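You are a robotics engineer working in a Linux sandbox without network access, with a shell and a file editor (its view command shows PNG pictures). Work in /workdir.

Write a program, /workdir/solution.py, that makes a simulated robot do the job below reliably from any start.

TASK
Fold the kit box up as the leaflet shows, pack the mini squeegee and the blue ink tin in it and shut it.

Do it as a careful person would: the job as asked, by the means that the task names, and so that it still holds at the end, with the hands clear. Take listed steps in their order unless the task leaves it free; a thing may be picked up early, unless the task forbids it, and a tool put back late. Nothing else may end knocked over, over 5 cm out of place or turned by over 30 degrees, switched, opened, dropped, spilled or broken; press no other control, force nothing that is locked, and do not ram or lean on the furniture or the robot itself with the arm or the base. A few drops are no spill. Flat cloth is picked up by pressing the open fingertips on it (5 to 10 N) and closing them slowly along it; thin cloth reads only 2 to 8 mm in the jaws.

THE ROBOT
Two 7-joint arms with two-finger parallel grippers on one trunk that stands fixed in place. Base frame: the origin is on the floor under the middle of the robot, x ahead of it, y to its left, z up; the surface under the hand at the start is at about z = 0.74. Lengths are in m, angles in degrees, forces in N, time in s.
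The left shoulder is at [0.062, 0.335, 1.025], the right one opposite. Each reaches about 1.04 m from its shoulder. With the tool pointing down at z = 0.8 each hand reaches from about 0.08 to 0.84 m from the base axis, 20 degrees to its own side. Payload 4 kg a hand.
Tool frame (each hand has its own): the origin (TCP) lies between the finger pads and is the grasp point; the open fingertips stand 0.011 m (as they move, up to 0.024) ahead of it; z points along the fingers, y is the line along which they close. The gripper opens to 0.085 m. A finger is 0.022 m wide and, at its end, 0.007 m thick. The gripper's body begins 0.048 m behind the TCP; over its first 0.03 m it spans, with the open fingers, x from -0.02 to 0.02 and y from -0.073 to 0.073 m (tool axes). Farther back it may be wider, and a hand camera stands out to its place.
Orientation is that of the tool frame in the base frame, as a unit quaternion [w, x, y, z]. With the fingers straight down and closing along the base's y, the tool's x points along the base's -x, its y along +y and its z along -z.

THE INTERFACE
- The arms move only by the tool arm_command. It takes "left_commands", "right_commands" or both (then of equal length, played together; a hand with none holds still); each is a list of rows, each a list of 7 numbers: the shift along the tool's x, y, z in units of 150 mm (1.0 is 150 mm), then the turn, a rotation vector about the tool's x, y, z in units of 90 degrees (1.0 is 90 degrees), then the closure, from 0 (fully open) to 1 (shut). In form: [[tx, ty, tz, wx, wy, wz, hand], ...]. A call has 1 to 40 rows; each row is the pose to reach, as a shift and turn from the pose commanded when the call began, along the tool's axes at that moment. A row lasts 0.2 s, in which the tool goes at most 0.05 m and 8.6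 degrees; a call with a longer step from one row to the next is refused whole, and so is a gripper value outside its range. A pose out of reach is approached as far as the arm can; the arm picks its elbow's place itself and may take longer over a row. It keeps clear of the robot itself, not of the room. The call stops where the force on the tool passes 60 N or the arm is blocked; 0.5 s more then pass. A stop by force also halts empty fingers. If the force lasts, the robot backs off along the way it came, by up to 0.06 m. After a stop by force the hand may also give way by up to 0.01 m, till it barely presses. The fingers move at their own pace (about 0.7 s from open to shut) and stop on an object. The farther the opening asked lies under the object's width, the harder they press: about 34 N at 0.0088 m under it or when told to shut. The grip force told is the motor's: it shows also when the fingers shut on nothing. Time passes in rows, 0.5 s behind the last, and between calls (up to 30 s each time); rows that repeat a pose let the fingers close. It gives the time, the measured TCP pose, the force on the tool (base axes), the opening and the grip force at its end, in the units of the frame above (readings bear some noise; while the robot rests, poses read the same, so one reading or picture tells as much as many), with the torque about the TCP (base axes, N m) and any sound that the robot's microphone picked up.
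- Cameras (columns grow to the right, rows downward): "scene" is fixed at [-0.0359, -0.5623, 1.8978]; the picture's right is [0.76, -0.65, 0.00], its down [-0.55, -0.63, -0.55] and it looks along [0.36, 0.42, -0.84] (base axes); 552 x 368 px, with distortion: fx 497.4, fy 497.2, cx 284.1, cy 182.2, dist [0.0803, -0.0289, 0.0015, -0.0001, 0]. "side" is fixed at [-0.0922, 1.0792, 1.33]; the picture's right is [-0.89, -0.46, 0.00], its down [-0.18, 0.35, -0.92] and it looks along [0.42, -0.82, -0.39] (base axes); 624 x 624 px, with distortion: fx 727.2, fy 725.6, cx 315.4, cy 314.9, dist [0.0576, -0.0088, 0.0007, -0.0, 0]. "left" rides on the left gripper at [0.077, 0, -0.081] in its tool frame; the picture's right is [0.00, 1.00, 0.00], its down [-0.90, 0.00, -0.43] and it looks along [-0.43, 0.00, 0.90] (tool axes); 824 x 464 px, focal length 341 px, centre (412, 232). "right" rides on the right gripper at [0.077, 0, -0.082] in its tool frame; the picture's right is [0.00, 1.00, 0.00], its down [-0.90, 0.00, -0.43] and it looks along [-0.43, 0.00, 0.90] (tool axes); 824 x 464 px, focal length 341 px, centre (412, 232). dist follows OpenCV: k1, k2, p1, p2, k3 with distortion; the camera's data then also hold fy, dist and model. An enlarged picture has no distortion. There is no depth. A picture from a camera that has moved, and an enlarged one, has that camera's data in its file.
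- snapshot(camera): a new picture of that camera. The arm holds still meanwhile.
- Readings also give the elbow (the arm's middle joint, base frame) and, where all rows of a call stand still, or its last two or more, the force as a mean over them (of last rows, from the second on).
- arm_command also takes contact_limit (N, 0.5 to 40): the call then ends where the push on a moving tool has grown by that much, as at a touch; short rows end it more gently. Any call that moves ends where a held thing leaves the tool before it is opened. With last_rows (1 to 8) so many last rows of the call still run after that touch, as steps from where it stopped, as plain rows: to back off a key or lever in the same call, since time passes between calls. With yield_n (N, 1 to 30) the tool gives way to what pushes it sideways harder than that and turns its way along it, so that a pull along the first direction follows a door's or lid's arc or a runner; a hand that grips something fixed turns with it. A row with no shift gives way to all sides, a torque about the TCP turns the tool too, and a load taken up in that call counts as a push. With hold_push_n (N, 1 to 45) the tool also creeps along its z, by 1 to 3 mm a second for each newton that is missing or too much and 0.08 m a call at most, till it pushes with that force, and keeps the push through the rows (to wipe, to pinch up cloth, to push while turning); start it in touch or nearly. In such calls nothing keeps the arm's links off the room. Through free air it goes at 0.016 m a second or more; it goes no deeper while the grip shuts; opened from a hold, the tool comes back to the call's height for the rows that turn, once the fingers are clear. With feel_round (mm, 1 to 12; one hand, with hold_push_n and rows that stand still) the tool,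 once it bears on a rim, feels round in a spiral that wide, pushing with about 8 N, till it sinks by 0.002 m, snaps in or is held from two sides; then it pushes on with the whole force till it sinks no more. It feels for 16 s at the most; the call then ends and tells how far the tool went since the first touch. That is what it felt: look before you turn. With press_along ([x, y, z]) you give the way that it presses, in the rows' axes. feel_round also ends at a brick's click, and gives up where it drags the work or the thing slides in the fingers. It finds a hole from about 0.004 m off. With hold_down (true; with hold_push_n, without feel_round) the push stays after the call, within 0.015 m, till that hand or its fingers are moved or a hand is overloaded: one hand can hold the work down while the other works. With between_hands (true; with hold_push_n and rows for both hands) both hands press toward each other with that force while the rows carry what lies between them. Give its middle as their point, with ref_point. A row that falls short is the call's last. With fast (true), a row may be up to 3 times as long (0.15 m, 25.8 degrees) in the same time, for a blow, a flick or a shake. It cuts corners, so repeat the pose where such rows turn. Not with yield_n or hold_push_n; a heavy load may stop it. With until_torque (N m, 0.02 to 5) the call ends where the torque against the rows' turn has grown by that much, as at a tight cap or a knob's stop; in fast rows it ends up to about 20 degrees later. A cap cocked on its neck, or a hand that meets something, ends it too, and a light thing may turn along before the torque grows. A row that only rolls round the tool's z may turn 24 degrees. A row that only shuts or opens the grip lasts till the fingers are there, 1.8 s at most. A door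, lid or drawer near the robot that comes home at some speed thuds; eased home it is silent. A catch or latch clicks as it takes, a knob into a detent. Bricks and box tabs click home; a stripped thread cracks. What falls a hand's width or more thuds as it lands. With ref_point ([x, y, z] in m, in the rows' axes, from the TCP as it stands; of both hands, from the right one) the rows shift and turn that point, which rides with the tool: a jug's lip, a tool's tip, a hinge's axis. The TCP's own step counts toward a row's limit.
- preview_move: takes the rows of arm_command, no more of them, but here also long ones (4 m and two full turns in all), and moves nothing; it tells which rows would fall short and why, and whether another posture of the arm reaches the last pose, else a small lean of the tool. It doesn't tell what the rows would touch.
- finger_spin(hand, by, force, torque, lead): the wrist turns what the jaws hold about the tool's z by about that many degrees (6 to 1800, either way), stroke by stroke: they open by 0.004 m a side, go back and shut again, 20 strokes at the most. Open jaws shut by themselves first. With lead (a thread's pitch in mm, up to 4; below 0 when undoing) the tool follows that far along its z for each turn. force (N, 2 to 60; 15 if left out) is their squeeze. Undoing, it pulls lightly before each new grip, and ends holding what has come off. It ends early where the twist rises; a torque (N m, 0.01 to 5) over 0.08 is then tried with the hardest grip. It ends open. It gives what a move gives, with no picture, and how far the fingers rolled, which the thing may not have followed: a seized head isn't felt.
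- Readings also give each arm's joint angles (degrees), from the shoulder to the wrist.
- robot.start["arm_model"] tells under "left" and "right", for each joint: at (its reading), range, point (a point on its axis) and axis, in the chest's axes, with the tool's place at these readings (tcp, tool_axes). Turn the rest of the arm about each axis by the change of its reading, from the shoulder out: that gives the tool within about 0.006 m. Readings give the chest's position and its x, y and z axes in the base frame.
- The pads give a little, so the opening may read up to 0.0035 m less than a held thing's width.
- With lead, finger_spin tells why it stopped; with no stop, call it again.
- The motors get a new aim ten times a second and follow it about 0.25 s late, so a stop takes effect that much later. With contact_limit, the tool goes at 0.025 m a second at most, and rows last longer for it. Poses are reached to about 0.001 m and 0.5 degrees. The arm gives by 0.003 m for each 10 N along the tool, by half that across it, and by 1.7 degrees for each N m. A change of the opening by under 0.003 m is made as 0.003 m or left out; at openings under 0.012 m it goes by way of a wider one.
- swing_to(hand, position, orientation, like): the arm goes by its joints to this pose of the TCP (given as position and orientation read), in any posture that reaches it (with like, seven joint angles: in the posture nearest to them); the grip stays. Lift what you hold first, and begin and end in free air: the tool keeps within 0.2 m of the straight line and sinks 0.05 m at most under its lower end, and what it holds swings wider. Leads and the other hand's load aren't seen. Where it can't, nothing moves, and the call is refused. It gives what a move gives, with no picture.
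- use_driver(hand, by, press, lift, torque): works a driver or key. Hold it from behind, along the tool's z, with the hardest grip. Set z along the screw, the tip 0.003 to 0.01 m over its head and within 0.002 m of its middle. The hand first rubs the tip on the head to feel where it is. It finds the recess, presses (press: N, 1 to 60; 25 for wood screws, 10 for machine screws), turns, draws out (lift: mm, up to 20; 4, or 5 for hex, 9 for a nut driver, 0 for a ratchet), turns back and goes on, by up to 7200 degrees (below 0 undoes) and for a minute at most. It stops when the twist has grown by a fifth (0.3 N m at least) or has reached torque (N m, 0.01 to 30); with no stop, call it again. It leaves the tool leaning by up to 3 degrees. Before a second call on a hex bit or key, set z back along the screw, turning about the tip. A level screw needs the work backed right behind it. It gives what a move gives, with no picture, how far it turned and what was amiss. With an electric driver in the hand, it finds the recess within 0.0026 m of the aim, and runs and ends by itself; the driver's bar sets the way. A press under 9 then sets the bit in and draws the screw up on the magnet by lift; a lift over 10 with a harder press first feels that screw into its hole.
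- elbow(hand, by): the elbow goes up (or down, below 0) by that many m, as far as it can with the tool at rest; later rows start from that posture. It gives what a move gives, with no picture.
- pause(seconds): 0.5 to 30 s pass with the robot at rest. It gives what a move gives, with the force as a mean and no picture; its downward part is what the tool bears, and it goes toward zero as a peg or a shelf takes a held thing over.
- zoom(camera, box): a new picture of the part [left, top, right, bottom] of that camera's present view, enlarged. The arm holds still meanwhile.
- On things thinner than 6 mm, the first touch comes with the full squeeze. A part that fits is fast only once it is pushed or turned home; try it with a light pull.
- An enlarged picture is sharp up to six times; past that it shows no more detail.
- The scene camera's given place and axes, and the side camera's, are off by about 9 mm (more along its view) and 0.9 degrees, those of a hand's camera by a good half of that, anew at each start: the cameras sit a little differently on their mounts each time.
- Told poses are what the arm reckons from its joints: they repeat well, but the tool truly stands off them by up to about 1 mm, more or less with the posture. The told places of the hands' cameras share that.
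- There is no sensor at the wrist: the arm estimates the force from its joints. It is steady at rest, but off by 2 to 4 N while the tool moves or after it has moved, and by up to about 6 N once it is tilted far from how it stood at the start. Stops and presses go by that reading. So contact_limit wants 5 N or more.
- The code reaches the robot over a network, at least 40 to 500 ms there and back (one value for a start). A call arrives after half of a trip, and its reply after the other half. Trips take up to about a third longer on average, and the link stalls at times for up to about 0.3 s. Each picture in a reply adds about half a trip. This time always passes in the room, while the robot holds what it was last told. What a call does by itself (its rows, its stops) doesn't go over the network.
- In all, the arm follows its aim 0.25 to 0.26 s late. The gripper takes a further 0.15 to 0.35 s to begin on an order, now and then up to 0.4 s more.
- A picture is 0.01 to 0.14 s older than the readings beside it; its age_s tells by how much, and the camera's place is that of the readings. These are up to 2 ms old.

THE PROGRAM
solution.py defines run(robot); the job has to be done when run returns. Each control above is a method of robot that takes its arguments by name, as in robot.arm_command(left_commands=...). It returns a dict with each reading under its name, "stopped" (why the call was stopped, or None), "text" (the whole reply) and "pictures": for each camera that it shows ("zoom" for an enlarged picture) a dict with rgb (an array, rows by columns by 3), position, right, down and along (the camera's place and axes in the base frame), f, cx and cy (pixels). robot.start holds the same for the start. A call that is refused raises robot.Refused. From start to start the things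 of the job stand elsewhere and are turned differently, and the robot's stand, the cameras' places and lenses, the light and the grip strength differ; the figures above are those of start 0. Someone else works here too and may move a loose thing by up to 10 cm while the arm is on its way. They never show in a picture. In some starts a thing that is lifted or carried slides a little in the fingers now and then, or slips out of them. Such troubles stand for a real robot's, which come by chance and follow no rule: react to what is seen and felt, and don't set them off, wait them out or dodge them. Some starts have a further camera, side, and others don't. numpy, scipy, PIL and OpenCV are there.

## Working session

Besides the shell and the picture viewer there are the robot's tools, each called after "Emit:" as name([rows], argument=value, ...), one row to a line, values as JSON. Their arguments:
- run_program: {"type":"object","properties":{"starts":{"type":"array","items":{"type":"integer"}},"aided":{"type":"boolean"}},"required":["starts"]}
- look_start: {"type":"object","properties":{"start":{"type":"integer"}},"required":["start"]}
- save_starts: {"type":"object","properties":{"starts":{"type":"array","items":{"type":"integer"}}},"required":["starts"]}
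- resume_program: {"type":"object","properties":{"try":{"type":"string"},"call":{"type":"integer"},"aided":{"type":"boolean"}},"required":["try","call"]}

Start 0 reads:
t: 0.0
left_position: [0.4506, 0.0903, 1.0748]
left_orientation: [0.0, 0.0, 1.0, -0.001]
left_contact_force: [0.0, 0.0, 0.0]
left_ft_torque: [0.0, 0.0, 0.0]
left_gripper_width: 0.0851
left_gripper_force: 0.1
left_joint angles: [16.7, 22.0, -22.5, 75.5, 8.3, 84.0, 141.3]
left_elbow: [0.21, 0.291, 1.416]
right_position: [0.4647, -0.2818, 1.0323]
right_orientation: [0.0, 0.0, 1.0, 0.0]
right_contact_force: [0.0, 0.0, 0.0]
right_ft_torque: [0.0, 0.0, 0.0]
right_gripper_width: 0.0851
right_gripper_force: 0.0
right_joint angles: [-41.1, 37.8, -83.7, 90.5, 37.7, 85.7, 135.8]
right_elbow: [0.2431, -0.5052, 1.361]
chest position: [0.0001, -0.0001, 1.0249]
chest axes: [[1.0, 0.0004, 0.0], [-0.0004, 1.0, 0.0], [0.0, 0.0, 1.0]]
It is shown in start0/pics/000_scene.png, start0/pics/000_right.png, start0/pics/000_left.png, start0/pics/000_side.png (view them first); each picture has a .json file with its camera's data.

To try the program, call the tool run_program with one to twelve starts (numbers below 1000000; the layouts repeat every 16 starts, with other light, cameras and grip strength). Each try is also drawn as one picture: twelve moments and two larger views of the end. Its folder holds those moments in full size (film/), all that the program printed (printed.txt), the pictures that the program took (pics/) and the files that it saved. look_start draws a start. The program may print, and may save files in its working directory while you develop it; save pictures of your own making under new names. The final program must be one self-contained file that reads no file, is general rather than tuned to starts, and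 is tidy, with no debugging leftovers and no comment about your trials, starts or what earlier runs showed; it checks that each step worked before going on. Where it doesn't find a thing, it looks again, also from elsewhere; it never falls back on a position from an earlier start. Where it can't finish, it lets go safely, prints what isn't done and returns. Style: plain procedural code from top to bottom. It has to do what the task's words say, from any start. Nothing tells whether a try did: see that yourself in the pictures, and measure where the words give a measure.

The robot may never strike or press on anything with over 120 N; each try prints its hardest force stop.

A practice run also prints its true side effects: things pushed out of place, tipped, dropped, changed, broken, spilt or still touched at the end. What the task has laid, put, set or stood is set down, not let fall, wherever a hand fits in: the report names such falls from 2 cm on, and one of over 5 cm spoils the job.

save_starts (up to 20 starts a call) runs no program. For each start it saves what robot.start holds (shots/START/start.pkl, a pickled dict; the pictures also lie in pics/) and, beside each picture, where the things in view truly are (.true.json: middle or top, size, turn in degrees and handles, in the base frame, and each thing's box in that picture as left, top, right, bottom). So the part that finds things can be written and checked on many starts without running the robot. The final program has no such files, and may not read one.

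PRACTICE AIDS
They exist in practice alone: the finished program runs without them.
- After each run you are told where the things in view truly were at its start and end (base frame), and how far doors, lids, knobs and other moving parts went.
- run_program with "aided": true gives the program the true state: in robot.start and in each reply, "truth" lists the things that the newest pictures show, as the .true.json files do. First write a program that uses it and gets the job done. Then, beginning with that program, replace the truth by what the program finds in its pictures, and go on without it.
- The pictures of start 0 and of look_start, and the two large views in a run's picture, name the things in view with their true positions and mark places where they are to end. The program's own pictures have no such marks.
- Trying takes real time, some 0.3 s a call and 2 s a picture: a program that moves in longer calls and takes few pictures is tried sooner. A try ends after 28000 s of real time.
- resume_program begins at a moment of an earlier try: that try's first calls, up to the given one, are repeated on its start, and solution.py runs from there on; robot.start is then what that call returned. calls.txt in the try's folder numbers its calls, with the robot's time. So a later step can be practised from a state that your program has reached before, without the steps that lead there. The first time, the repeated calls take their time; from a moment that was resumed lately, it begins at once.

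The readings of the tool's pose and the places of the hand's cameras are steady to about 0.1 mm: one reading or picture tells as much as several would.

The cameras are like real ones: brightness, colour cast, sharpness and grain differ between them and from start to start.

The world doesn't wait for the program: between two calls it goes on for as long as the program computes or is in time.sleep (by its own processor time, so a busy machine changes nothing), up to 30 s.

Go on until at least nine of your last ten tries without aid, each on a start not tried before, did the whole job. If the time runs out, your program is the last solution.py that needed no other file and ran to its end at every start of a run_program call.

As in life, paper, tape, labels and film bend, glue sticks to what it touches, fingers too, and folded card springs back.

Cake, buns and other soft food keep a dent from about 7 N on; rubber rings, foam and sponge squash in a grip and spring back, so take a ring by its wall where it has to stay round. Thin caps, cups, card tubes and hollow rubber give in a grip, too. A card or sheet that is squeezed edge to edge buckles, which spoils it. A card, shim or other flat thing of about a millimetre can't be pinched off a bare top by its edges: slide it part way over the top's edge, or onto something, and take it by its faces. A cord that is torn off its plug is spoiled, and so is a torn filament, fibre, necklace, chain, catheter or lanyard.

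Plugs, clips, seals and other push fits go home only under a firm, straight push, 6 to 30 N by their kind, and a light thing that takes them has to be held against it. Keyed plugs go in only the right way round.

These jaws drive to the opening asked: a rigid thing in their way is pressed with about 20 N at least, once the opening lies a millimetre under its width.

```bash
cd /workdir; ls -laR . | head -50; cat start0/pics/*.json; nproc; free -g; python3 -V
```

```text
.:
total 16
drwxr-xr-x  4 agent agent 4096 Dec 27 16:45 .
drwxr-xr-x 22 root  root  4096 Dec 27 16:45 ..
drwxr-xr-x  2 agent agent 4096 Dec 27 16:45 pics
drwxr-xr-x  3 agent agent 4096 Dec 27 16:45 start0

./pics:
total 8
drwxr-xr-x 2 agent agent 4096 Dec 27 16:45 .
drwxr-xr-x 4 agent agent 4096 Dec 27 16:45 ..

./start0:
total 12
drwxr-xr-x 3 agent agent 4096 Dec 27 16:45 .
drwxr-xr-x 4 agent agent 4096 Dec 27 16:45 ..
drwxr-xr-x 2 agent agent 4096 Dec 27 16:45 pics

./start0/pics:
total 2068
drwxr-xr-x 2 agent agent   4096 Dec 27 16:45 .
drwxr-xr-x 3 agent agent   4096 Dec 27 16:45 ..
-rw-r--r-- 1 agent agent    192 Jan  1  1970 000_left.json
-rw-r--r-- 1 agent agent 595239 Jan  1  1970 000_left.png
-rw-r--r-- 1 agent agent    193 Jan  1  1970 000_right.json
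-rw-r--r-- 1 agent agent 573917 Jan  1  1970 000_right.png
-rw-r--r-- 1 agent agent    279 Jan  1  1970 000_scene.json
-rw-r--r-- 1 agent agent 352169 Jan  1  1970 000_scene.png
-rw-r--r-- 1 agent agent    269 Jan  1  1970 000_side.json
-rw-r--r-- 1 agent agent 565113 Jan  1  1970 000_side.png
{"position": [0.3739, 0.09, 1.1564], "right": [-0.0013, 1.0, 0.0008], "down": [0.9023, 0.0009, 0.4309], "along": [0.4309, 0.0013, -0.9023], "f": 340.7, "cx": 412.0, "cy": 232.0, "age_s": 0.03}{"position": [0.3871, -0.2822, 1.114], "right": [-0.001, 1.0, 0.0019], "down": [0.9022, 0.0001, 0.4313], "along": [0.4313, 0.002, -0.9022], "f": 340.7, "cx": 412.0, "cy": 232.0, "age_s": 0.026}{"position": [-0.0359, -0.5623, 1.8978], "right": [0.7576, -0.6527, 0.0], "down": [-0.5453, -0.6331, -0.5494], "along": [0.3586, 0.4162, -0.8356], "f": 497.4, "cx": 284.1, "cy": 182.2, "fy": 497.2, "dist": [0.0803, -0.0289, 0.0015, -0.0001, 0], "model": "radial", "age_s": 0.038}{"position": [-0.0922, 1.0792, 1.33], "right": [-0.89, -0.4561, 0.0], "down": [-0.1773, 0.346, -0.9213], "along": [0.4202, -0.82, -0.3887], "f": 727.2, "cx": 315.4, "cy": 314.9, "fy": 725.6, "dist": [0.0576, -0.0088, 0.0007, -0.0, 0], "model": "radial", "age_s": 0.039}2
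               total        used        free      shared  buff/cache   available
Mem:               3           0           3           0           0           3
Swap:              0           0           0
Python 3.13.15
```

View /workdir/start0/pics/000_scene.png

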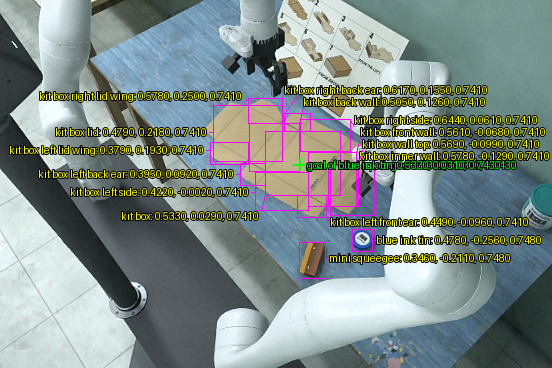

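View /workdir/start0/pics/000_right.png

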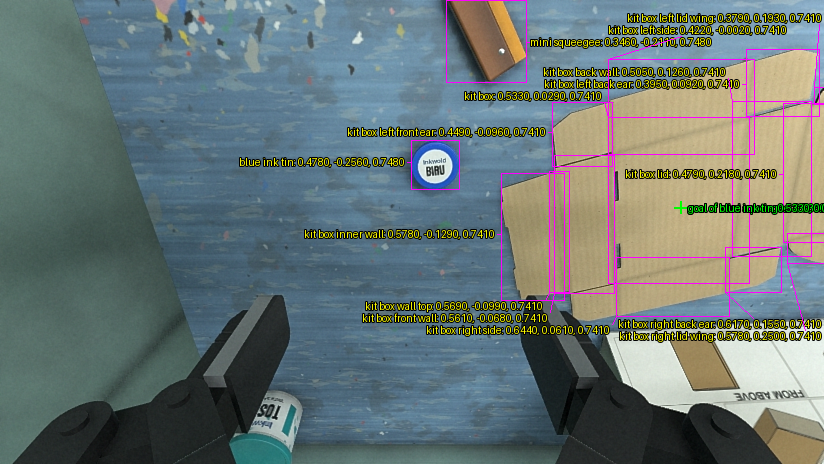

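View /workdir/start0/pics/000_left.png

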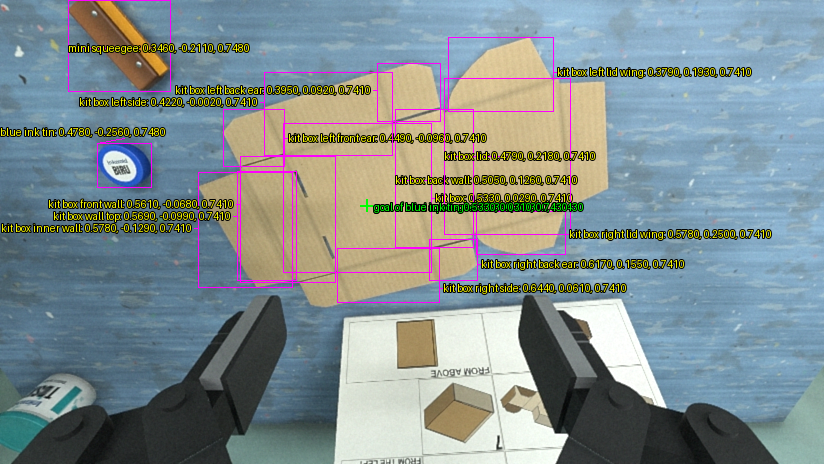

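View /workdir/start0/pics/000_side.png

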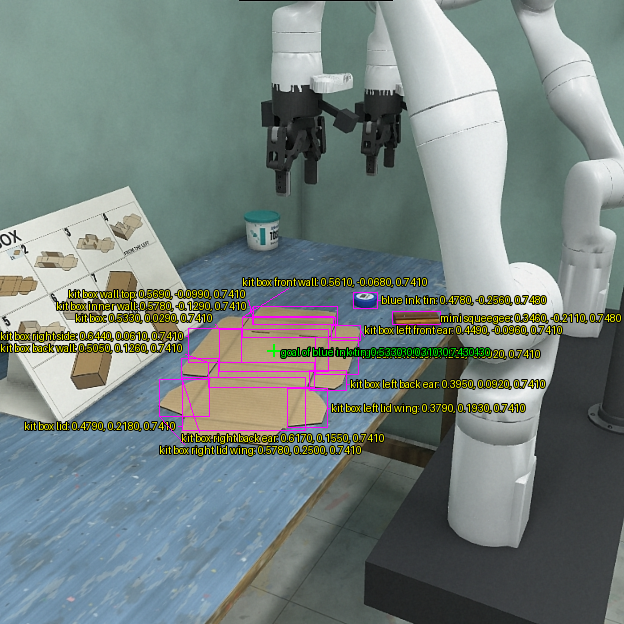

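Emit:
save_starts(starts=[0,1,2,3,4,5,6,7,8,9,10,11,12,13,14,15])

```text
shots/0: start.pkl, pics/000_scene.true.json, pics/000_right.true.json, pics/000_left.true.json, pics/000_side.true.json
shots/1: start.pkl, pics/000_scene.true.json, pics/000_right.true.json, pics/000_left.true.json, pics/000_side.true.json
shots/2: start.pkl, pics/000_scene.true.json, pics/000_right.true.json, pics/000_left.true.json, pics/000_side.true.json
shots/3: start.pkl, pics/000_scene.true.json, pics/000_right.true.json, pics/000_left.true.json, pics/000_side.true.json
shots/4: start.pkl, pics/000_scene.true.json, pics/000_right.true.json, pics/000_left.true.json, pics/000_side.true.json
shots/5: start.pkl, pics/000_scene.true.json, pics/000_right.true.json, pics/000_left.true.json, pics/000_side.true.json
shots/6: start.pkl, pics/000_scene.true.json, pics/000_right.true.json, pics/000_left.true.json, pics/000_side.true.json
shots/7: start.pkl, pics/000_scene.true.json, pics/000_right.true.json, pics/000_left.true.json, pics/000_side.true.json
shots/8: start.pkl, pics/000_scene.true.json, pics/000_right.true.json, pics/000_left.true.json, pics/000_side.true.json
shots/9: start.pkl, pics/000_scene.true.json, pics/000_right.true.json, pics/000_left.true.json, pics/000_side.true.json
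shots/10: start.pkl, pics/000_scene.true.json, pics/000_right.true.json, pics/000_left.true.json, pics/000_side.true.json
shots/11: start.pkl, pics/000_scene.true.json, pics/000_right.true.json, pics/000_left.true.json, pics/000_side.true.json
shots/12: start.pkl, pics/000_scene.true.json, pics/000_right.true.json, pics/000_left.true.json, pics/000_side.true.json
shots/13: start.pkl, pics/000_scene.true.json, pics/000_right.true.json, pics/000_left.true.json, pics/000_side.true.json
shots/14: start.pkl, pics/000_scene.true.json, pics/000_right.true.json, pics/000_left.true.json, pics/000_side.true.json
shots/15: start.pkl, pics/000_scene.true.json, pics/000_right.true.json, pics/000_left.true.json, pics/000_side.true.json
```

```bash
cd /workdir; ls -R shots/0; cat shots/0/pics/000_left.true.json; python3 -c "
import pickle
d=pickle.load(open('shots/0/start.pkl','rb'))
for k,v in d.items():
    if k=='pictures':
        for c,p in v.items(): print(c,{a:(b if a!='rgb' else b.shape) for a,b in p.items()})
    else: print(k,v)
"; pip list 2>/dev/null
```

```text
shots/0:
pics
start.pkl

shots/0/pics:
000_left.json
000_left.png
000_left.true.json
000_right.json
000_right.png
000_right.true.json
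000_scene.json
000_scene.png
000_scene.true.json
000_side.json
000_side.png
000_side.true.json
{"time_s": 0.0, "things": [{"name": "kit box", "centre": [0.533, 0.029, 0.741], "size": [0.173, 0.143, 0.003], "yaw": 16.0, "tilt": 0, "foot_top_z": [0.74, 0.743], "box": [283, 123, 431, 272]}, {"name": "mini squeegee", "centre": [0.346, -0.211, 0.748], "size": [0.09, 0.042, 0.016], "yaw": 32.0, "tilt": 0, "foot_top_z": [0.74, 0.756], "box": [68, 0, 170, 91]}, {"name": "kit box inside", "top": [0.533, 0.031, 0.743], "size": [0.146, 0.106], "yaw": 16.0}, {"name": "blue ink tin", "centre": [0.478, -0.256, 0.748], "size": [0.052, 0.052, 0.017], "yaw": 96.0, "tilt": 0, "foot_top_z": [0.74, 0.757], "box": [97, 143, 151, 187]}, {"name": "kit box left back ear", "centre": [0.395, 0.092, 0.741], "handles": [[0.4, 0.117, 0.741]], "moves": "turns", "axis": [0.96, 0.27, 0.0], "pivot": [0.403, 0.063, 0.741], "now": 0.0, "shut_open": [90.0, 0.0], "box": [377, 63, 440, 121]}, {"name": "kit box back wall", "centre": [0.505, 0.126, 0.741], "moves": "turns", "axis": [0.96, 0.27, 0.0], "pivot": [0.513, 0.098, 0.741], "now": -0.0, "shut_open": [90.0, 0.0], "box": [395, 109, 473, 247]}, {"name": "kit box left front ear", "centre": [0.449, -0.096, 0.741], "handles": [[0.466, -0.115, 0.741]], "moves": "turns", "axis": [-0.96, -0.27, 0.0], "pivot": [0.44, -0.068, 0.741], "now": -0.0, "shut_open": [90.0, 0.0], "box": [223, 109, 284, 166]}, {"name": "kit box left side", "centre": [0.422, -0.002, 0.741], "moves": "turns", "axis": [-0.27, 0.96, 0.0], "pivot": [0.45, 0.006, 0.741], "now": -0.0, "shut_open": [90.0, 0.0], "box": [264, 72, 392, 155]}, {"name": "kit box inner wall", "centre": [0.578, -0.129, 0.741], "handles": [[0.584, -0.149, 0.741]], "moves": "turns", "axis": [-0.96, -0.27, 0.0], "pivot": [0.57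, -0.102, 0.741], "now": -0.0, "shut_open": [90.0, 0.0], "box": [198, 172, 292, 287]}, {"name": "kit box left lid wing", "centre": [0.379, 0.193, 0.741], "handles": [[0.355, 0.201, 0.741]], "moves": "turns", "axis": [-0.27, 0.96, 0.0], "pivot": [0.4, 0.196, 0.741], "now": 0.0, "shut_open": [90.0, 0.0], "box": [448, 37, 553, 111]}, {"name": "kit box lid", "centre": [0.479, 0.218, 0.741], "moves": "turns", "axis": [0.96, 0.27, 0.0], "pivot": [0.498, 0.154, 0.741], "now": 0.0, "shut_open": [90.0, 0.0], "box": [444, 78, 570, 234]}, {"name": "kit box wall top", "centre": [0.569, -0.099, 0.741], "moves": "turns", "axis": [-0.96, -0.27, 0.0], "pivot": [0.569, -0.095, 0.741], "now": -0.0, "shut_open": [90.0, 0.0], "box": [237, 171, 296, 280]}, {"name": "kit box front wall", "centre": [0.561, -0.068, 0.741], "moves": "turns", "axis": [-0.96, -0.27, 0.0], "pivot": [0.553, -0.039, 0.741], "now": -0.0, "shut_open": [90.0, 0.0], "box": [240, 156, 335, 282]}, {"name": "kit box right back ear", "centre": [0.617, 0.155, 0.741], "handles": [[0.607, 0.175, 0.741]], "moves": "turns", "axis": [0.96, 0.27, 0.0], "pivot": [0.626, 0.127, 0.741], "now": 0.0, "shut_open": [90.0, 0.0], "box": [429, 239, 477, 280]}, {"name": "kit box right side", "centre": [0.644, 0.061, 0.741], "moves": "turns", "axis": [0.27, -0.96, 0.0], "pivot": [0.616, 0.053, 0.741], "now": -0.0, "shut_open": [90.0, 0.0], "box": [337, 248, 439, 302]}, {"name": "kit box right lid wing", "centre": [0.578, 0.25, 0.741], "handles": [[0.594, 0.269, 0.741]], "moves": "turns", "axis": [0.27, -0.96, 0.0], "pivot": [0.558, 0.241, 0.741], "now": 0.0, "shut_open": [90.0, 0.0], "box": [476, 211, 565, 254]}]}stopped None
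text t: 0.0
left_position: [0.4506, 0.0903, 1.0748]
left_orientation: [0.0, 0.0, 1.0, -0.001]
left_contact_force: [0.0, 0.0, 0.0]
left_ft_torque: [0.0, 0.0, 0.0]
left_gripper_width: 0.0851
left_gripper_force: 0.1
left_joint angles: [16.7, 22.0, -22.5, 75.5, 8.3, 84.0, 141.3]
left_elbow: [0.21, 0.291, 1.416]
right_position: [0.4647, -0.2818, 1.0323]
right_orientation: [0.0, 0.0, 1.0, 0.0]
right_contact_force: [0.0, 0.0, 0.0]
right_ft_torque: [0.0, 0.0, 0.0]
right_gripper_width: 0.0851
right_gripper_force: 0.0
right_joint angles: [-41.1, 37.8, -83.7, 90.5, 37.7, 85.7, 135.8]
right_elbow: [0.2431, -0.5052, 1.361]
chest position: [0.0001, -0.0001, 1.0249]
chest axes: [[1.0, 0.0004, 0.0], [-0.0004, 1.0, 0.0], [0.0, 0.0, 1.0]]
t 0.0
left_position [0.4506, 0.0903, 1.0748]
left_orientation [0.0, 0.0, 1.0, -0.001]
left_contact_force [0.0, 0.0, 0.0]
left_ft_torque [0.0, 0.0, 0.0]
left_gripper_width 0.0851
left_gripper_force 0.1
left_joint angles [16.7, 22.0, -22.5, 75.5, 8.3, 84.0, 141.3]
left_elbow [0.21, 0.291, 1.416]
right_position [0.4647, -0.2818, 1.0323]
right_orientation [0.0, 0.0, 1.0, 0.0]
right_contact_force [0.0, 0.0, 0.0]
right_ft_torque [0.0, 0.0, 0.0]
right_gripper_width 0.0851
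right_gripper_force 0.0
right_joint angles [-41.1, 37.8, -83.7, 90.5, 37.7, 85.7, 135.8]
right_elbow [0.2431, -0.5052, 1.361]
chest position [0.0001, -0.0001, 1.0249]
chest axes [[1.0, 0.0004, 0.0], [-0.0004, 1.0, 0.0], [0.0, 0.0, 1.0]]
scene {'position': array([-0.0359, -0.5623,  1.8978]), 'right': array([ 0.7576, -0.6527,  0.    ]), 'down': array([-0.5453, -0.6331, -0.5494]), 'along': array([ 0.3586,  0.4162, -0.8356]), 'f': 497.4, 'cx': 284.1, 'cy': 182.2, 'fy': 497.2, 'dist': array([ 0.0803, -0.0289,  0.0015, -0.0001,  0.    ]), 'model': 'radial', 'age_s': 0.038, 'rgb': (368, 552, 3)}
right {'position': array([ 0.3871, -0.2822,  1.114 ]), 'right': array([-0.001 ,  1.    ,  0.0019]), 'down': array([9.022e-01, 1.000e-04, 4.313e-01]), 'along': array([ 0.4313,  0.002 , -0.9022]), 'f': 340.7, 'cx': 412.0, 'cy': 232.0, 'age_s': 0.026, 'rgb': (464, 824, 3)}
left {'position': array([0.3739, 0.09  , 1.1564]), 'right': array([-1.3e-03,  1.0e+00,  8.0e-04]), 'down': array([9.023e-01, 9.000e-04, 4.309e-01]), 'along': array([ 0.4309,  0.0013, -0.9023]), 'f': 340.7, 'cx': 412.0, 'cy': 232.0, 'age_s': 0.03, 'rgb': (464, 824, 3)}
side {'position': array([-0.0922,  1.0792,  1.33  ]), 'right': array([-0.89  , -0.4561,  0.    ]), 'down': array([-0.1773,  0.346 , -0.9213]), 'along': array([ 0.4202, -0.82  , -0.3887]), 'f': 727.2, 'cx': 315.4, 'cy': 314.9, 'fy': 725.6, 'dist': array([ 0.0576, -0.0088,  0.0007, -0.    ,  0.    ]), 'model': 'radial', 'age_s': 0.039, 'rgb': (624, 624, 3)}
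arm_model {'left': {'at': [16.75, 22.0, -22.51, 75.52, 8.26, 84.02, 141.35], 'range': [[-175.0, 175.0], [-126.0, 126.0], [-175.0, 175.0], [2.0, 145.0], [-175.0, 175.0], [-117.0, 117.0], [-175.0, 175.0]], 'point': [[0.06, 0.33, -0.1284], [0.0616, 0.3351, 0.0], [0.1389, 0.3185, 0.1951], [0.2105, 0.2908, 0.391], [0.3685, 0.1564, 0.3704], [0.4507, 0.0905, 0.3595], [0.4507, 0.0902, 0.192]], 'axis': [[0.0, 0.0, -1.0], [0.2882, 0.9576, 0.0], [0.3587, -0.108, 0.9272], [0.6062, 0.7823, -0.1434], [0.777, -0.621, -0.1033], [0.6243, 0.7812, -0.0005], [0.0004, -0.0009, -1.0]], 'slides': [False, False, False, False, False, False, False], 'tcp': [0.4507, 0.0901, 0.05], 'tool_axes': [[-1.0, -0.0004, -0.0004], [-0.0004, 1.0, -0.0009], [0.0004, -0.0009, -1.0]]}, 'right': {'at': [-41.14, 37.81, -83.72, 90.49, 37.67, 85.73, 135.79], 'range': [[-175.0, 175.0], [-126.0, 126.0], [-175.0, 175.0], [2.0, 145.0], [-175.0, 175.0], [-117.0, 117.0], [-175.0, 175.0]], 'point': [[0.06, -0.33, -0.1284], [0.0565, -0.3341, 0.0], [0.1494, -0.4237, 0.1662], [0.2432, -0.5047, 0.3363], [0.3889, -0.356, 0.3248], [0.4646, -0.2822, 0.317], [0.4645, -0.282, 0.1496]], 'axis': [[0.0, 0.0, 1.0], [0.6578, 0.7532, 0.0], [-0.4617, 0.4033, -0.79], [-0.5196, 0.5989, 0.6094], [-0.715, -0.6953, 0.0737], [-0.6972, 0.7169, -0.0001], [-0.0006, -0.0004, 1.0]], 'slides': [False, False, False, False, False, False, False], 'tcp': [0.4646, -0.282, 0.0075], 'tool_axes': [[-1.0, 0.0001, -0.0006], [0.0001, 1.0, 0.0004], [0.0006, 0.0004, -1.0]]}}
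```

```bash
cd /workdir; mkdir -p tmp; cat > tmp/ov.py <<'E'
import json,cv2,numpy as np
for s in range(16):
    th={}
    for c in ['scene','left','right','side']:
        for t in json.load(open(f'shots/{s}/pics/000_{c}.true.json'))['things']: th[t['name']]=t
    print(s,[ (n,t.get('centre',t.get('top')),t.get('size'),t.get('yaw')) for n,t in th.items() if 'moves' not in t])
for cam in ['scene','side','left','right']:
    ims=[cv2.imread(f'shots/{s}/pics/000_{cam}.png') for s in range(16)]
    print(cam,[i.shape for i in ims])
    ims=[cv2.resize(i,(500,int(500*ims[0].shape[0]/ims[0].shape[1])),interpolation=cv2.INTER_AREA) for i in ims]
    cv2.imwrite(f'tmp/all_{cam}.png',np.vstack([np.hstack(ims[i*4:i*4+4]) for i in range(4)]))
E
python3 tmp/ov.py
```

```text
0 [('kit box', [0.533, 0.029, 0.741], [0.173, 0.143, 0.003], 16.0), ('mini squeegee', [0.346, -0.211, 0.748], [0.09, 0.042, 0.016], 32.0), ('kit box inside', [0.533, 0.031, 0.743], [0.146, 0.106], 16.0), ('blue ink tin', [0.478, -0.256, 0.748], [0.052, 0.052, 0.017], 96.0)]
1 [('kit box', [0.473, 0.141, 0.741], [0.173, 0.143, 0.003], -177.0), ('mini squeegee', [0.422, -0.268, 0.748], [0.09, 0.042, 0.016], -22.0), ('kit box inside', [0.473, 0.14, 0.743], [0.146, 0.106], -177.0), ('blue ink tin', [0.354, -0.185, 0.748], [0.052, 0.052, 0.017], 89.0), ('box leaflet', [0.727, 0.074, 0.873], [0.42, 0.193, 0.265], -89.0)]
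2 [('kit box', [0.395, 0.1, 0.741], [0.173, 0.143, 0.003], 6.0), ('mini squeegee', [0.452, -0.26, 0.748], [0.09, 0.042, 0.016], 22.0), ('kit box inside', [0.394, 0.102, 0.743], [0.146, 0.106], 6.0), ('blue ink tin', [0.511, -0.167, 0.748], [0.052, 0.052, 0.017], -175.0)]
3 [('kit box', [0.439, 0.116, 0.741], [0.173, 0.143, 0.003], -24.0), ('mini squeegee', [0.322, -0.205, 0.748], [0.09, 0.042, 0.016], 167.0), ('kit box inside', [0.44, 0.117, 0.743], [0.146, 0.106], -24.0), ('blue ink tin', [0.471, -0.19, 0.748], [0.052, 0.052, 0.017], 46.0), ('box leaflet', [0.745, 0.218, 0.873], [0.42, 0.193, 0.265], -99.0)]
4 [('kit box', [0.39, 0.287, 0.741], [0.173, 0.143, 0.003], 28.0), ('mini squeegee', [0.497, 0.011, 0.748], [0.09, 0.042, 0.016], 145.0), ('kit box inside', [0.389, 0.288, 0.743], [0.146, 0.106], 28.0), ('blue ink tin', [0.28, -0.041, 0.748], [0.052, 0.052, 0.017], 1.0), ('lid', [0.83, -0.3, 0.821], [0.096, 0.096, 0.01], -85.0), ('box leaflet', [0.786, 0.313, 0.873], [0.42, 0.193, 0.265], -84.0)]
5 [('kit box', [0.383, 0.127, 0.741], [0.173, 0.143, 0.003], 16.0), ('mini squeegee', [0.338, -0.191, 0.748], [0.09, 0.042, 0.016], 66.0), ('kit box inside', [0.382, 0.129, 0.743], [0.146, 0.106], 16.0), ('blue ink tin', [0.565, -0.206, 0.748], [0.052, 0.052, 0.017], 10.0), ('box leaflet', [0.768, 0.11, 0.873], [0.42, 0.193, 0.265], -86.0)]
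6 [('kit box', [0.435, 0.26, 0.741], [0.173, 0.143, 0.003], 140.0), ('mini squeegee', [0.245, -0.172, 0.748], [0.09, 0.042, 0.016], -110.0), ('kit box inside', [0.434, 0.259, 0.743], [0.146, 0.106], 140.0), ('blue ink tin', [0.381, -0.071, 0.748], [0.052, 0.052, 0.017], 98.0), ('box leaflet', [0.744, 0.209, 0.873], [0.42, 0.193, 0.265], -90.0)]
7 [('kit box', [0.442, 0.199, 0.741], [0.173, 0.143, 0.003], -20.0), ('mini squeegee', [0.554, -0.023, 0.748], [0.09, 0.042, 0.016], 13.0), ('kit box inside', [0.442, 0.2, 0.743], [0.146, 0.106], -20.0), ('blue ink tin', [0.343, -0.042, 0.748], [0.052, 0.052, 0.017], -138.0)]
8 [('kit box', [0.424, 0.262, 0.741], [0.173, 0.143, 0.003], -15.0), ('mini squeegee', [0.305, -0.001, 0.748], [0.09, 0.042, 0.016], -24.0), ('kit box inside', [0.425, 0.263, 0.743], [0.146, 0.106], -15.0), ('blue ink tin', [0.47, -0.033, 0.748], [0.052, 0.052, 0.017], 74.0)]
9 [('kit box', [0.406, 0.149, 0.741], [0.173, 0.143, 0.003], -2.0), ('mini squeegee', [0.358, -0.235, 0.748], [0.09, 0.042, 0.016], -66.0), ('kit box inside', [0.406, 0.151, 0.743], [0.146, 0.106], -2.0), ('blue ink tin', [0.601, -0.171, 0.748], [0.052, 0.052, 0.017], -118.0), ('box leaflet', [0.751, 0.099, 0.873], [0.42, 0.193, 0.265], -85.0)]
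10 [('kit box', [0.485, 0.151, 0.741], [0.173, 0.143, 0.003], 5.0), ('mini squeegee', [0.617, -0.245, 0.748], [0.09, 0.042, 0.016], 107.0), ('kit box inside', [0.485, 0.152, 0.743], [0.146, 0.106], 5.0), ('blue ink tin', [0.493, -0.103, 0.748], [0.052, 0.052, 0.017], -163.0)]
11 [('kit box', [0.436, 0.177, 0.741], [0.173, 0.143, 0.003], -21.0), ('mini squeegee', [0.441, -0.22, 0.748], [0.09, 0.042, 0.016], 0.0), ('kit box inside', [0.437, 0.179, 0.743], [0.146, 0.106], -21.0), ('blue ink tin', [0.613, -0.02, 0.748], [0.052, 0.052, 0.017], -80.0), ('box leaflet', [0.834, 0.316, 0.873], [0.42, 0.193, 0.265], -86.0)]
12 [('kit box', [0.476, 0.139, 0.741], [0.173, 0.143, 0.003], -8.0), ('mini squeegee', [0.454, -0.241, 0.748], [0.09, 0.042, 0.016], -89.0), ('kit box inside', [0.477, 0.141, 0.743], [0.146, 0.106], -8.0), ('blue ink tin', [0.452, -0.135, 0.748], [0.052, 0.052, 0.017], -110.0)]
13 [('kit box', [0.462, 0.041, 0.741], [0.173, 0.143, 0.003], -11.0), ('mini squeegee', [0.402, -0.348, 0.748], [0.09, 0.042, 0.016], -143.0), ('kit box inside', [0.463, 0.042, 0.743], [0.146, 0.106], -11.0), ('blue ink tin', [0.47, -0.236, 0.748], [0.052, 0.052, 0.017], 98.0), ('lid', [0.83, -0.5, 0.821], [0.096, 0.096, 0.01], -85.0), ('empty teal ink tub', [0.83, -0.5, 0.781], [0.088, 0.088, 0.082], -85.0)]
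14 [('kit box', [0.389, 0.216, 0.741], [0.173, 0.143, 0.003], 8.0), ('mini squeegee', [0.394, -0.076, 0.748], [0.09, 0.042, 0.016], -23.0), ('kit box inside', [0.389, 0.217, 0.743], [0.146, 0.106], 8.0), ('blue ink tin', [0.508, -0.169, 0.748], [0.052, 0.052, 0.017], -140.0), ('box leaflet', [0.73, 0.311, 0.873], [0.42, 0.193, 0.265], -87.0)]
15 [('kit box', [0.607, 0.122, 0.741], [0.173, 0.143, 0.003], 20.0), ('mini squeegee', [0.403, -0.041, 0.748], [0.09, 0.042, 0.016], 41.0), ('kit box inside', [0.606, 0.123, 0.743], [0.146, 0.106], 20.0), ('blue ink tin', [0.539, -0.19, 0.748], [0.052, 0.052, 0.017], -159.0)]
scene [(368, 552, 3), (368, 552, 3), (368, 552, 3), (368, 552, 3), (368, 552, 3), (368, 552, 3), (368, 552, 3), (368, 552, 3), (368, 552, 3), (368, 552, 3), (368, 552, 3), (368, 552, 3), (368, 552, 3), (368, 552, 3), (368, 552, 3), (368, 552, 3)]
side [(624, 624, 3), (624, 624, 3), (624, 624, 3), (624, 624, 3), (624, 624, 3), (624, 624, 3), (624, 624, 3), (624, 624, 3), (624, 624, 3), (624, 624, 3), (624, 624, 3), (624, 624, 3), (624, 624, 3), (624, 624, 3), (624, 624, 3), (624, 624, 3)]
left [(464, 824, 3), (464, 824, 3), (464, 824, 3), (464, 824, 3), (464, 824, 3), (464, 824, 3), (464, 824, 3), (464, 824, 3), (464, 824, 3), (464, 824, 3), (464, 824, 3), (464, 824, 3), (464, 824, 3), (464, 824, 3), (464, 824, 3), (464, 824, 3)]
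right [(464, 824, 3), (464, 824, 3), (464, 824, 3), (464, 824, 3), (464, 824, 3), (464, 824, 3), (464, 824, 3), (464, 824, 3), (464, 824, 3), (464, 824, 3), (464, 824, 3), (464, 824, 3), (464, 824, 3), (464, 824, 3), (464, 824, 3), (464, 824, 3)]
```

View /workdir/tmp/all_scene.png

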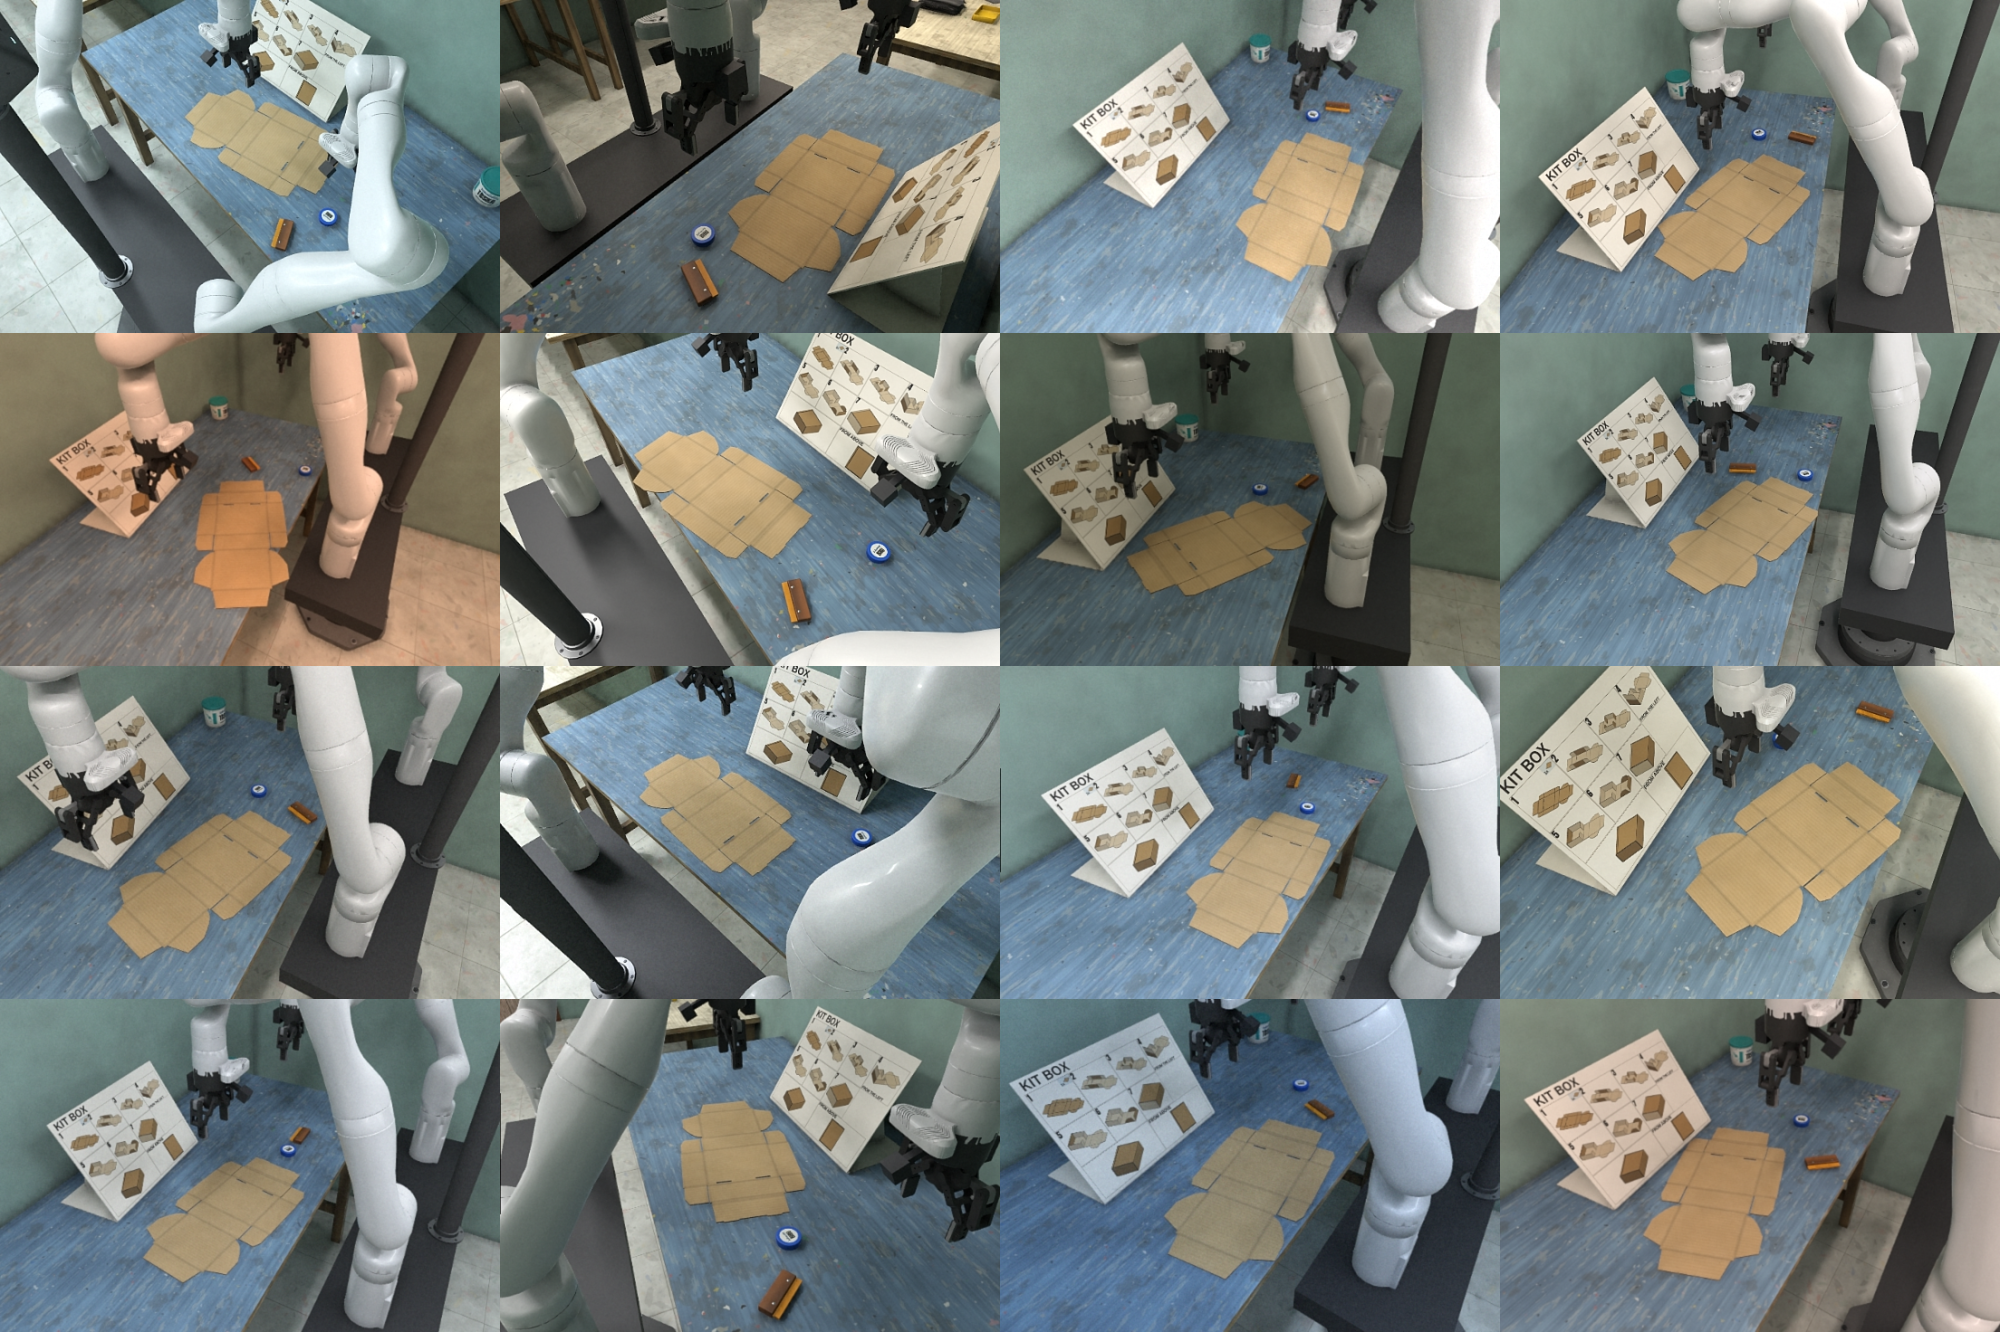

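```bash
cd /workdir; cat > solution.py <<'E'
import numpy as np, cv2, pickle
from scipy.spatial.transform import Rotation as Rot
def R_of(q): return Rot.from_quat([q[1],q[2],q[3],q[0]]).as_matrix()
def go(robot,st,hand,p,R,g=0):
    p0=np.array(st[hand+'_position']);R0=R_of(st[hand+'_orientation'])
    d=R0.T@(np.array(p)-p0); w=Rot.from_matrix(R0.T@R).as_rotvec()
    n=int(max(np.linalg.norm(d)/0.04,np.degrees(np.linalg.norm(w))/8,1))+1
    rows=[[*(d*k/n/0.15),*(w*k/n/(np.pi/2)),g] for k in range(1,n+1)]
    return robot.arm_command(**{hand+'_commands':[[float(x) for x in r] for r in rows]})
def run(robot):
    st=robot.start
    D=np.array([[-1,0,0],[0,1,0],[0,0,-1.]])
    r=robot.zoom(camera='scene',box=[0,40,240,260])
    print(r['text'])
    st=go(robot,st,'left',[0.42,0.2,1.05],Rot.from_euler('y',-25,degrees=True).as_matrix()@D)
    print(st['text'],st['pictures'].keys())
    robot.snapshot(camera='left')
    for b in ([200,100,620,464],):
        robot.zoom(camera='left',box=b)
    st=go(robot,st,'left',[0.44,0.16,1.0],Rot.from_euler('y',25.5,degrees=True).as_matrix()@D)
    robot.snapshot(camera='left')
    r=robot.zoom(camera='left',box=[100,50,412,300])
    r=robot.zoom(camera='left',box=[400,50,712,300])
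    print(r['text'],{k:v for k,v in r['pictures']['zoom'].items() if k!='rgb'},r['pictures']['zoom']['rgb'].shape)
E
```

```text
(no output)
```

Emit:
run_program(starts=[11], aided=true)

```text
start 11: the program ran to its end; ended at 5 s after 8 calls; force stops 0; side effects: none; picture: runs/002_start11/film.png
truly, at the start (base frame, m): kit box middle [0.436, 0.177, 0.741], turned -21.0 degrees; mini squeegee middle [0.441, -0.22, 0.748], turned 0.0 degrees; kit box inside top [0.437, 0.179, 0.743], turned -21.0 degrees; blue ink tin middle [0.613, -0.02, 0.748], turned -80.0 degrees; kit box right back ear middle [0.579, 0.227, 0.741], turned to 0.0 degrees (shut 90.0, open 0.0); kit box right lid wing middle [0.605, 0.327, 0.741], turned to 0.0 degrees (shut 90.0, open 0.0); kit box back wall middle [0.472, 0.271, 0.741], turned to -0.0 degrees (shut 90.0, open 0.0); kit box lid middle [0.507, 0.361, 0.741], turned to 0.0 degrees (shut 90.0, open 0.0); kit box right side middle [0.545, 0.136, 0.741], turned to -0.0 degrees (shut 90.0, open 0.0); kit box lid flap middle [0.539, 0.445, 0.741], turned to -0.0 degrees (shut 90.0, open 0.0); kit box left lid wing middle [0.411, 0.401, 0.741], turned to 0.0 degrees (shut 90.0, open 0.0); box leaflet middle [0.834, 0.316, 0.873], turned -86.0 degrees; kit box left back ear middle [0.363, 0.31, 0.741], turned to 0.0 degrees (shut 90.0, open 0.0); kit box right front ear middle [0.51, 0.045, 0.741], turned to -0.0 degrees (shut 90.0, open 0.0); kit box left side middle [0.328, 0.219, 0.741], turned to -0.0 degrees (shut 90.0, open 0.0); kit box front wall middle [0.4, 0.083, 0.741], turned to -0.0 degrees (shut 90.0, open 0.0)
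truly, at the end (base frame, m): kit box middle [0.436, 0.177, 0.741], turned -21.0 degrees; mini squeegee middle [0.441, -0.22, 0.748], turned 0.0 degrees; kit box inside top [0.437, 0.179, 0.743], turned -21.0 degrees; blue ink tin middle [0.613, -0.02, 0.748], turned -80.0 degrees; kit box front wall middle [0.4, 0.083, 0.741], turned to -0.0 degrees (shut 90.0, open 0.0); kit box right side middle [0.545, 0.136, 0.741], turned to -0.0 degrees (shut 90.0, open 0.0); kit box back wall middle [0.472, 0.271, 0.741], turned to -0.0 degrees (shut 90.0, open 0.0); kit box wall top middle [0.389, 0.053, 0.741], turned to -0.0 degrees (shut 90.0, open 0.0); kit box left side middle [0.328, 0.219, 0.741], turned to -0.0 degrees (shut 90.0, open 0.0); kit box right front ear middle [0.51, 0.045, 0.741], turned to -0.0 degrees (shut 90.0, open 0.0); kit box left front ear middle [0.294, 0.127, 0.741], turned to -0.0 degrees (shut 90.0, open 0.0); kit box inner wall middle [0.378, 0.023, 0.741], turned to -0.0 degrees (shut 90.0, open 0.0); kit box right back ear middle [0.579, 0.227, 0.741], turned to 0.0 degrees (shut 90.0, open 0.0); kit box left back ear middle [0.363, 0.31, 0.741], turned to 0.0 degrees (shut 90.0, open 0.0); kit box lid middle [0.507, 0.361, 0.741], turned to 0.0 degrees (shut 90.0, open 0.0); kit box right lid wing middle [0.605, 0.327, 0.741], turned to 0.0 degrees (shut 90.0, open 0.0)
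truly, parts that move: kit box right back ear turns from 90 (shut) to 0 (open) degrees: 0 at the start, 0 to 0 on the way, 0 at the end; kit box right lid wing turns from 90 (shut) to 0 (open) degrees: 0 at the start, 0 to 0 on the way, 0 at the end; kit box back wall turns from 90 (shut) to 0 (open) degrees: -0 at the start, -0 to -0 on the way, -0 at the end; kit box lid turns from 90 (shut) to 0 (open) degrees: 0 at the start, 0 to 0 on the way, 0 at the end; kit box right side turns from 90 (shut) to 0 (open) degrees: -0 at the start, -0 to -0 on the way, -0 at the end; kit box lid flap turns from 90 (shut) to 0 (open) degrees: -0 at the start, -0 to -0 on the way, -0 at the end; kit box left lid wing turns from 90 (shut) to 0 (open) degrees: 0 at the start, 0 to 0 on the way, 0 at the end; kit box left back ear turns from 90 (shut) to 0 (open) degrees: 0 at the start, 0 to 0 on the way, 0 at the end
1.70 times; it has an f, cx and cy of its own
t: 2.0
left_position: [0.4195, 0.1999, 1.0503]
left_orientation: [0.218, -0.001, 0.976, 0.001]
left_contact_force: [-1.1, -1.7, 0.2]
left_ft_torque: [0.31, -0.25, 0.23]
left_gripper_width: 0.0852
left_gripper_force: 0.1
left_joint angles: [-24.5, -4.8, -49.1, 114.2, 9.6, 46.4, 149.4]
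left_elbow: [0.021, 0.3199, 1.4441]
right_position: [0.4443, -0.1179, 1.0596]
right_orientation: [0.0, 0.0, 1.0, 0.0]
right_contact_force: [1.1, 0.1, -0.7]
right_ft_torque: [0.0, 0.16, 0.02]
right_gripper_width: 0.0852
right_gripper_force: 0.1
right_joint angles: [5.6, 21.4, -34.1, 81.4, 11.9, 80.9, 140.2]
right_elbow: [0.2101, -0.322, 1.4182]
left joints allow a turn about the tool's z of: [30.0, -270.0]
chest position: [0.0, -0.0001, 1.0248]
chest axes: [[1.0, 0.0, 0.0], [0.0, 1.0, 0.0], [0.0, 0.0, 1.0]] dict_keys([])
1.86 times; it has an f, cx and cy of its own {'position': array([0.4057, 0.1601, 1.1063]), 'right': array([5.8e-03, 1.0e+00, 5.0e-04]), 'down': array([ 1.    , -0.0058, -0.0036]), 'along': array([-3.5e-03,  5.0e-04, -1.0e+00]), 'f': 632.4, 'cx': 144.7, 'cy': 337.8, 'age_s': 0.052} (464, 824, 3)
```

```bash
cd /workdir; ls -R runs/002_start11; cat runs/002_start11/calls.txt
```

```text
runs/002_start11:
calls.txt
film
film.png
pics
printed.txt
solution.py

runs/002_start11/film:
00_0s.png
01_0s.png
02_0s.png
03_0s.png
04_0s.png
05_0s.png
06_5s.png
07_5s.png
08_5s.png
09_5s.png
10_5s.png
11_5s.png

runs/002_start11/pics:
000_left.json
000_left.png
000_right.json
000_right.png
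000_scene.json
000_scene.png
000_side.json
000_side.png
001_zoom.json
001_zoom.png
003_left.json
003_left.png
004_zoom.json
004_zoom.png
006_left.json
006_left.png
007_zoom.json
007_zoom.png
008_zoom.json
008_zoom.png
1 0.1 s zoom
2 2.0 s arm_command
3 2.1 s snapshot
4 2.4 s zoom
5 4.5 s arm_command
6 4.6 s snapshot
7 4.8 s zoom
8 5.0 s zoom
```

View /workdir/runs/002_start11/pics/003_left.png

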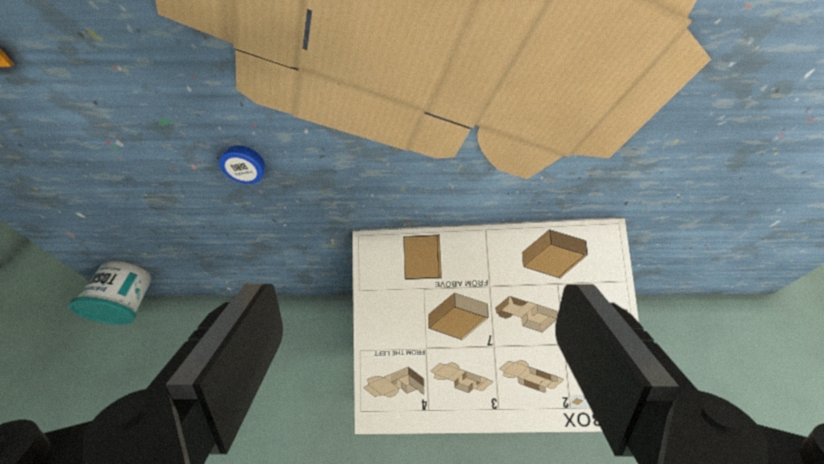

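View /workdir/runs/002_start11/pics/001_zoom.png

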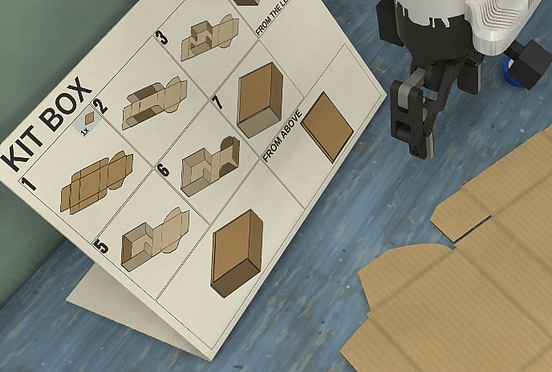

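View /workdir/runs/002_start11/pics/006_left.png

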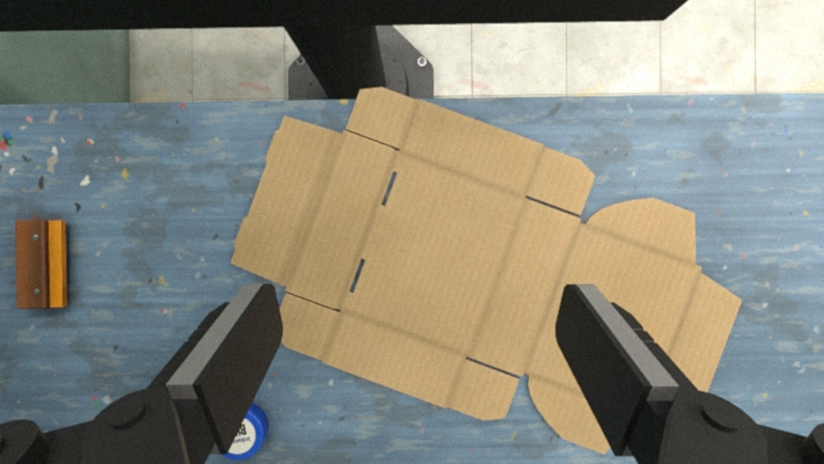

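```bash
cd /workdir; python3 - <<'E'
s=open('solution.py').read()
s=s[:s.index('def run')]+'''def run(robot):
    st=robot.start
    D=np.array([[-1,0,0],[0,1,0],[0,0,-1.]])
    st=go(robot,st,'left',[0.55,0.3,1.0],Rot.from_euler('y',-45,degrees=True).as_matrix()@D)
    r=robot.snapshot(camera='left')
    st=go(robot,st,'left',[0.6,0.3,1.02],Rot.from_euler('y',-90,degrees=True).as_matrix()@D)
    r=robot.snapshot(camera='left')
    st=go(robot,st,'left',[0.6,0.3,0.98],Rot.from_euler('y',-75,degrees=True).as_matrix()@D)
    r=robot.snapshot(camera='left')
    for b in ([160,20,420,166],[400,20,660,166],[160,140,420,286],[400,140,660,286]):
        robot.zoom(camera='left',box=b)
'''
open('solution.py','w').write(s)
E
```

```text
(no output)
```

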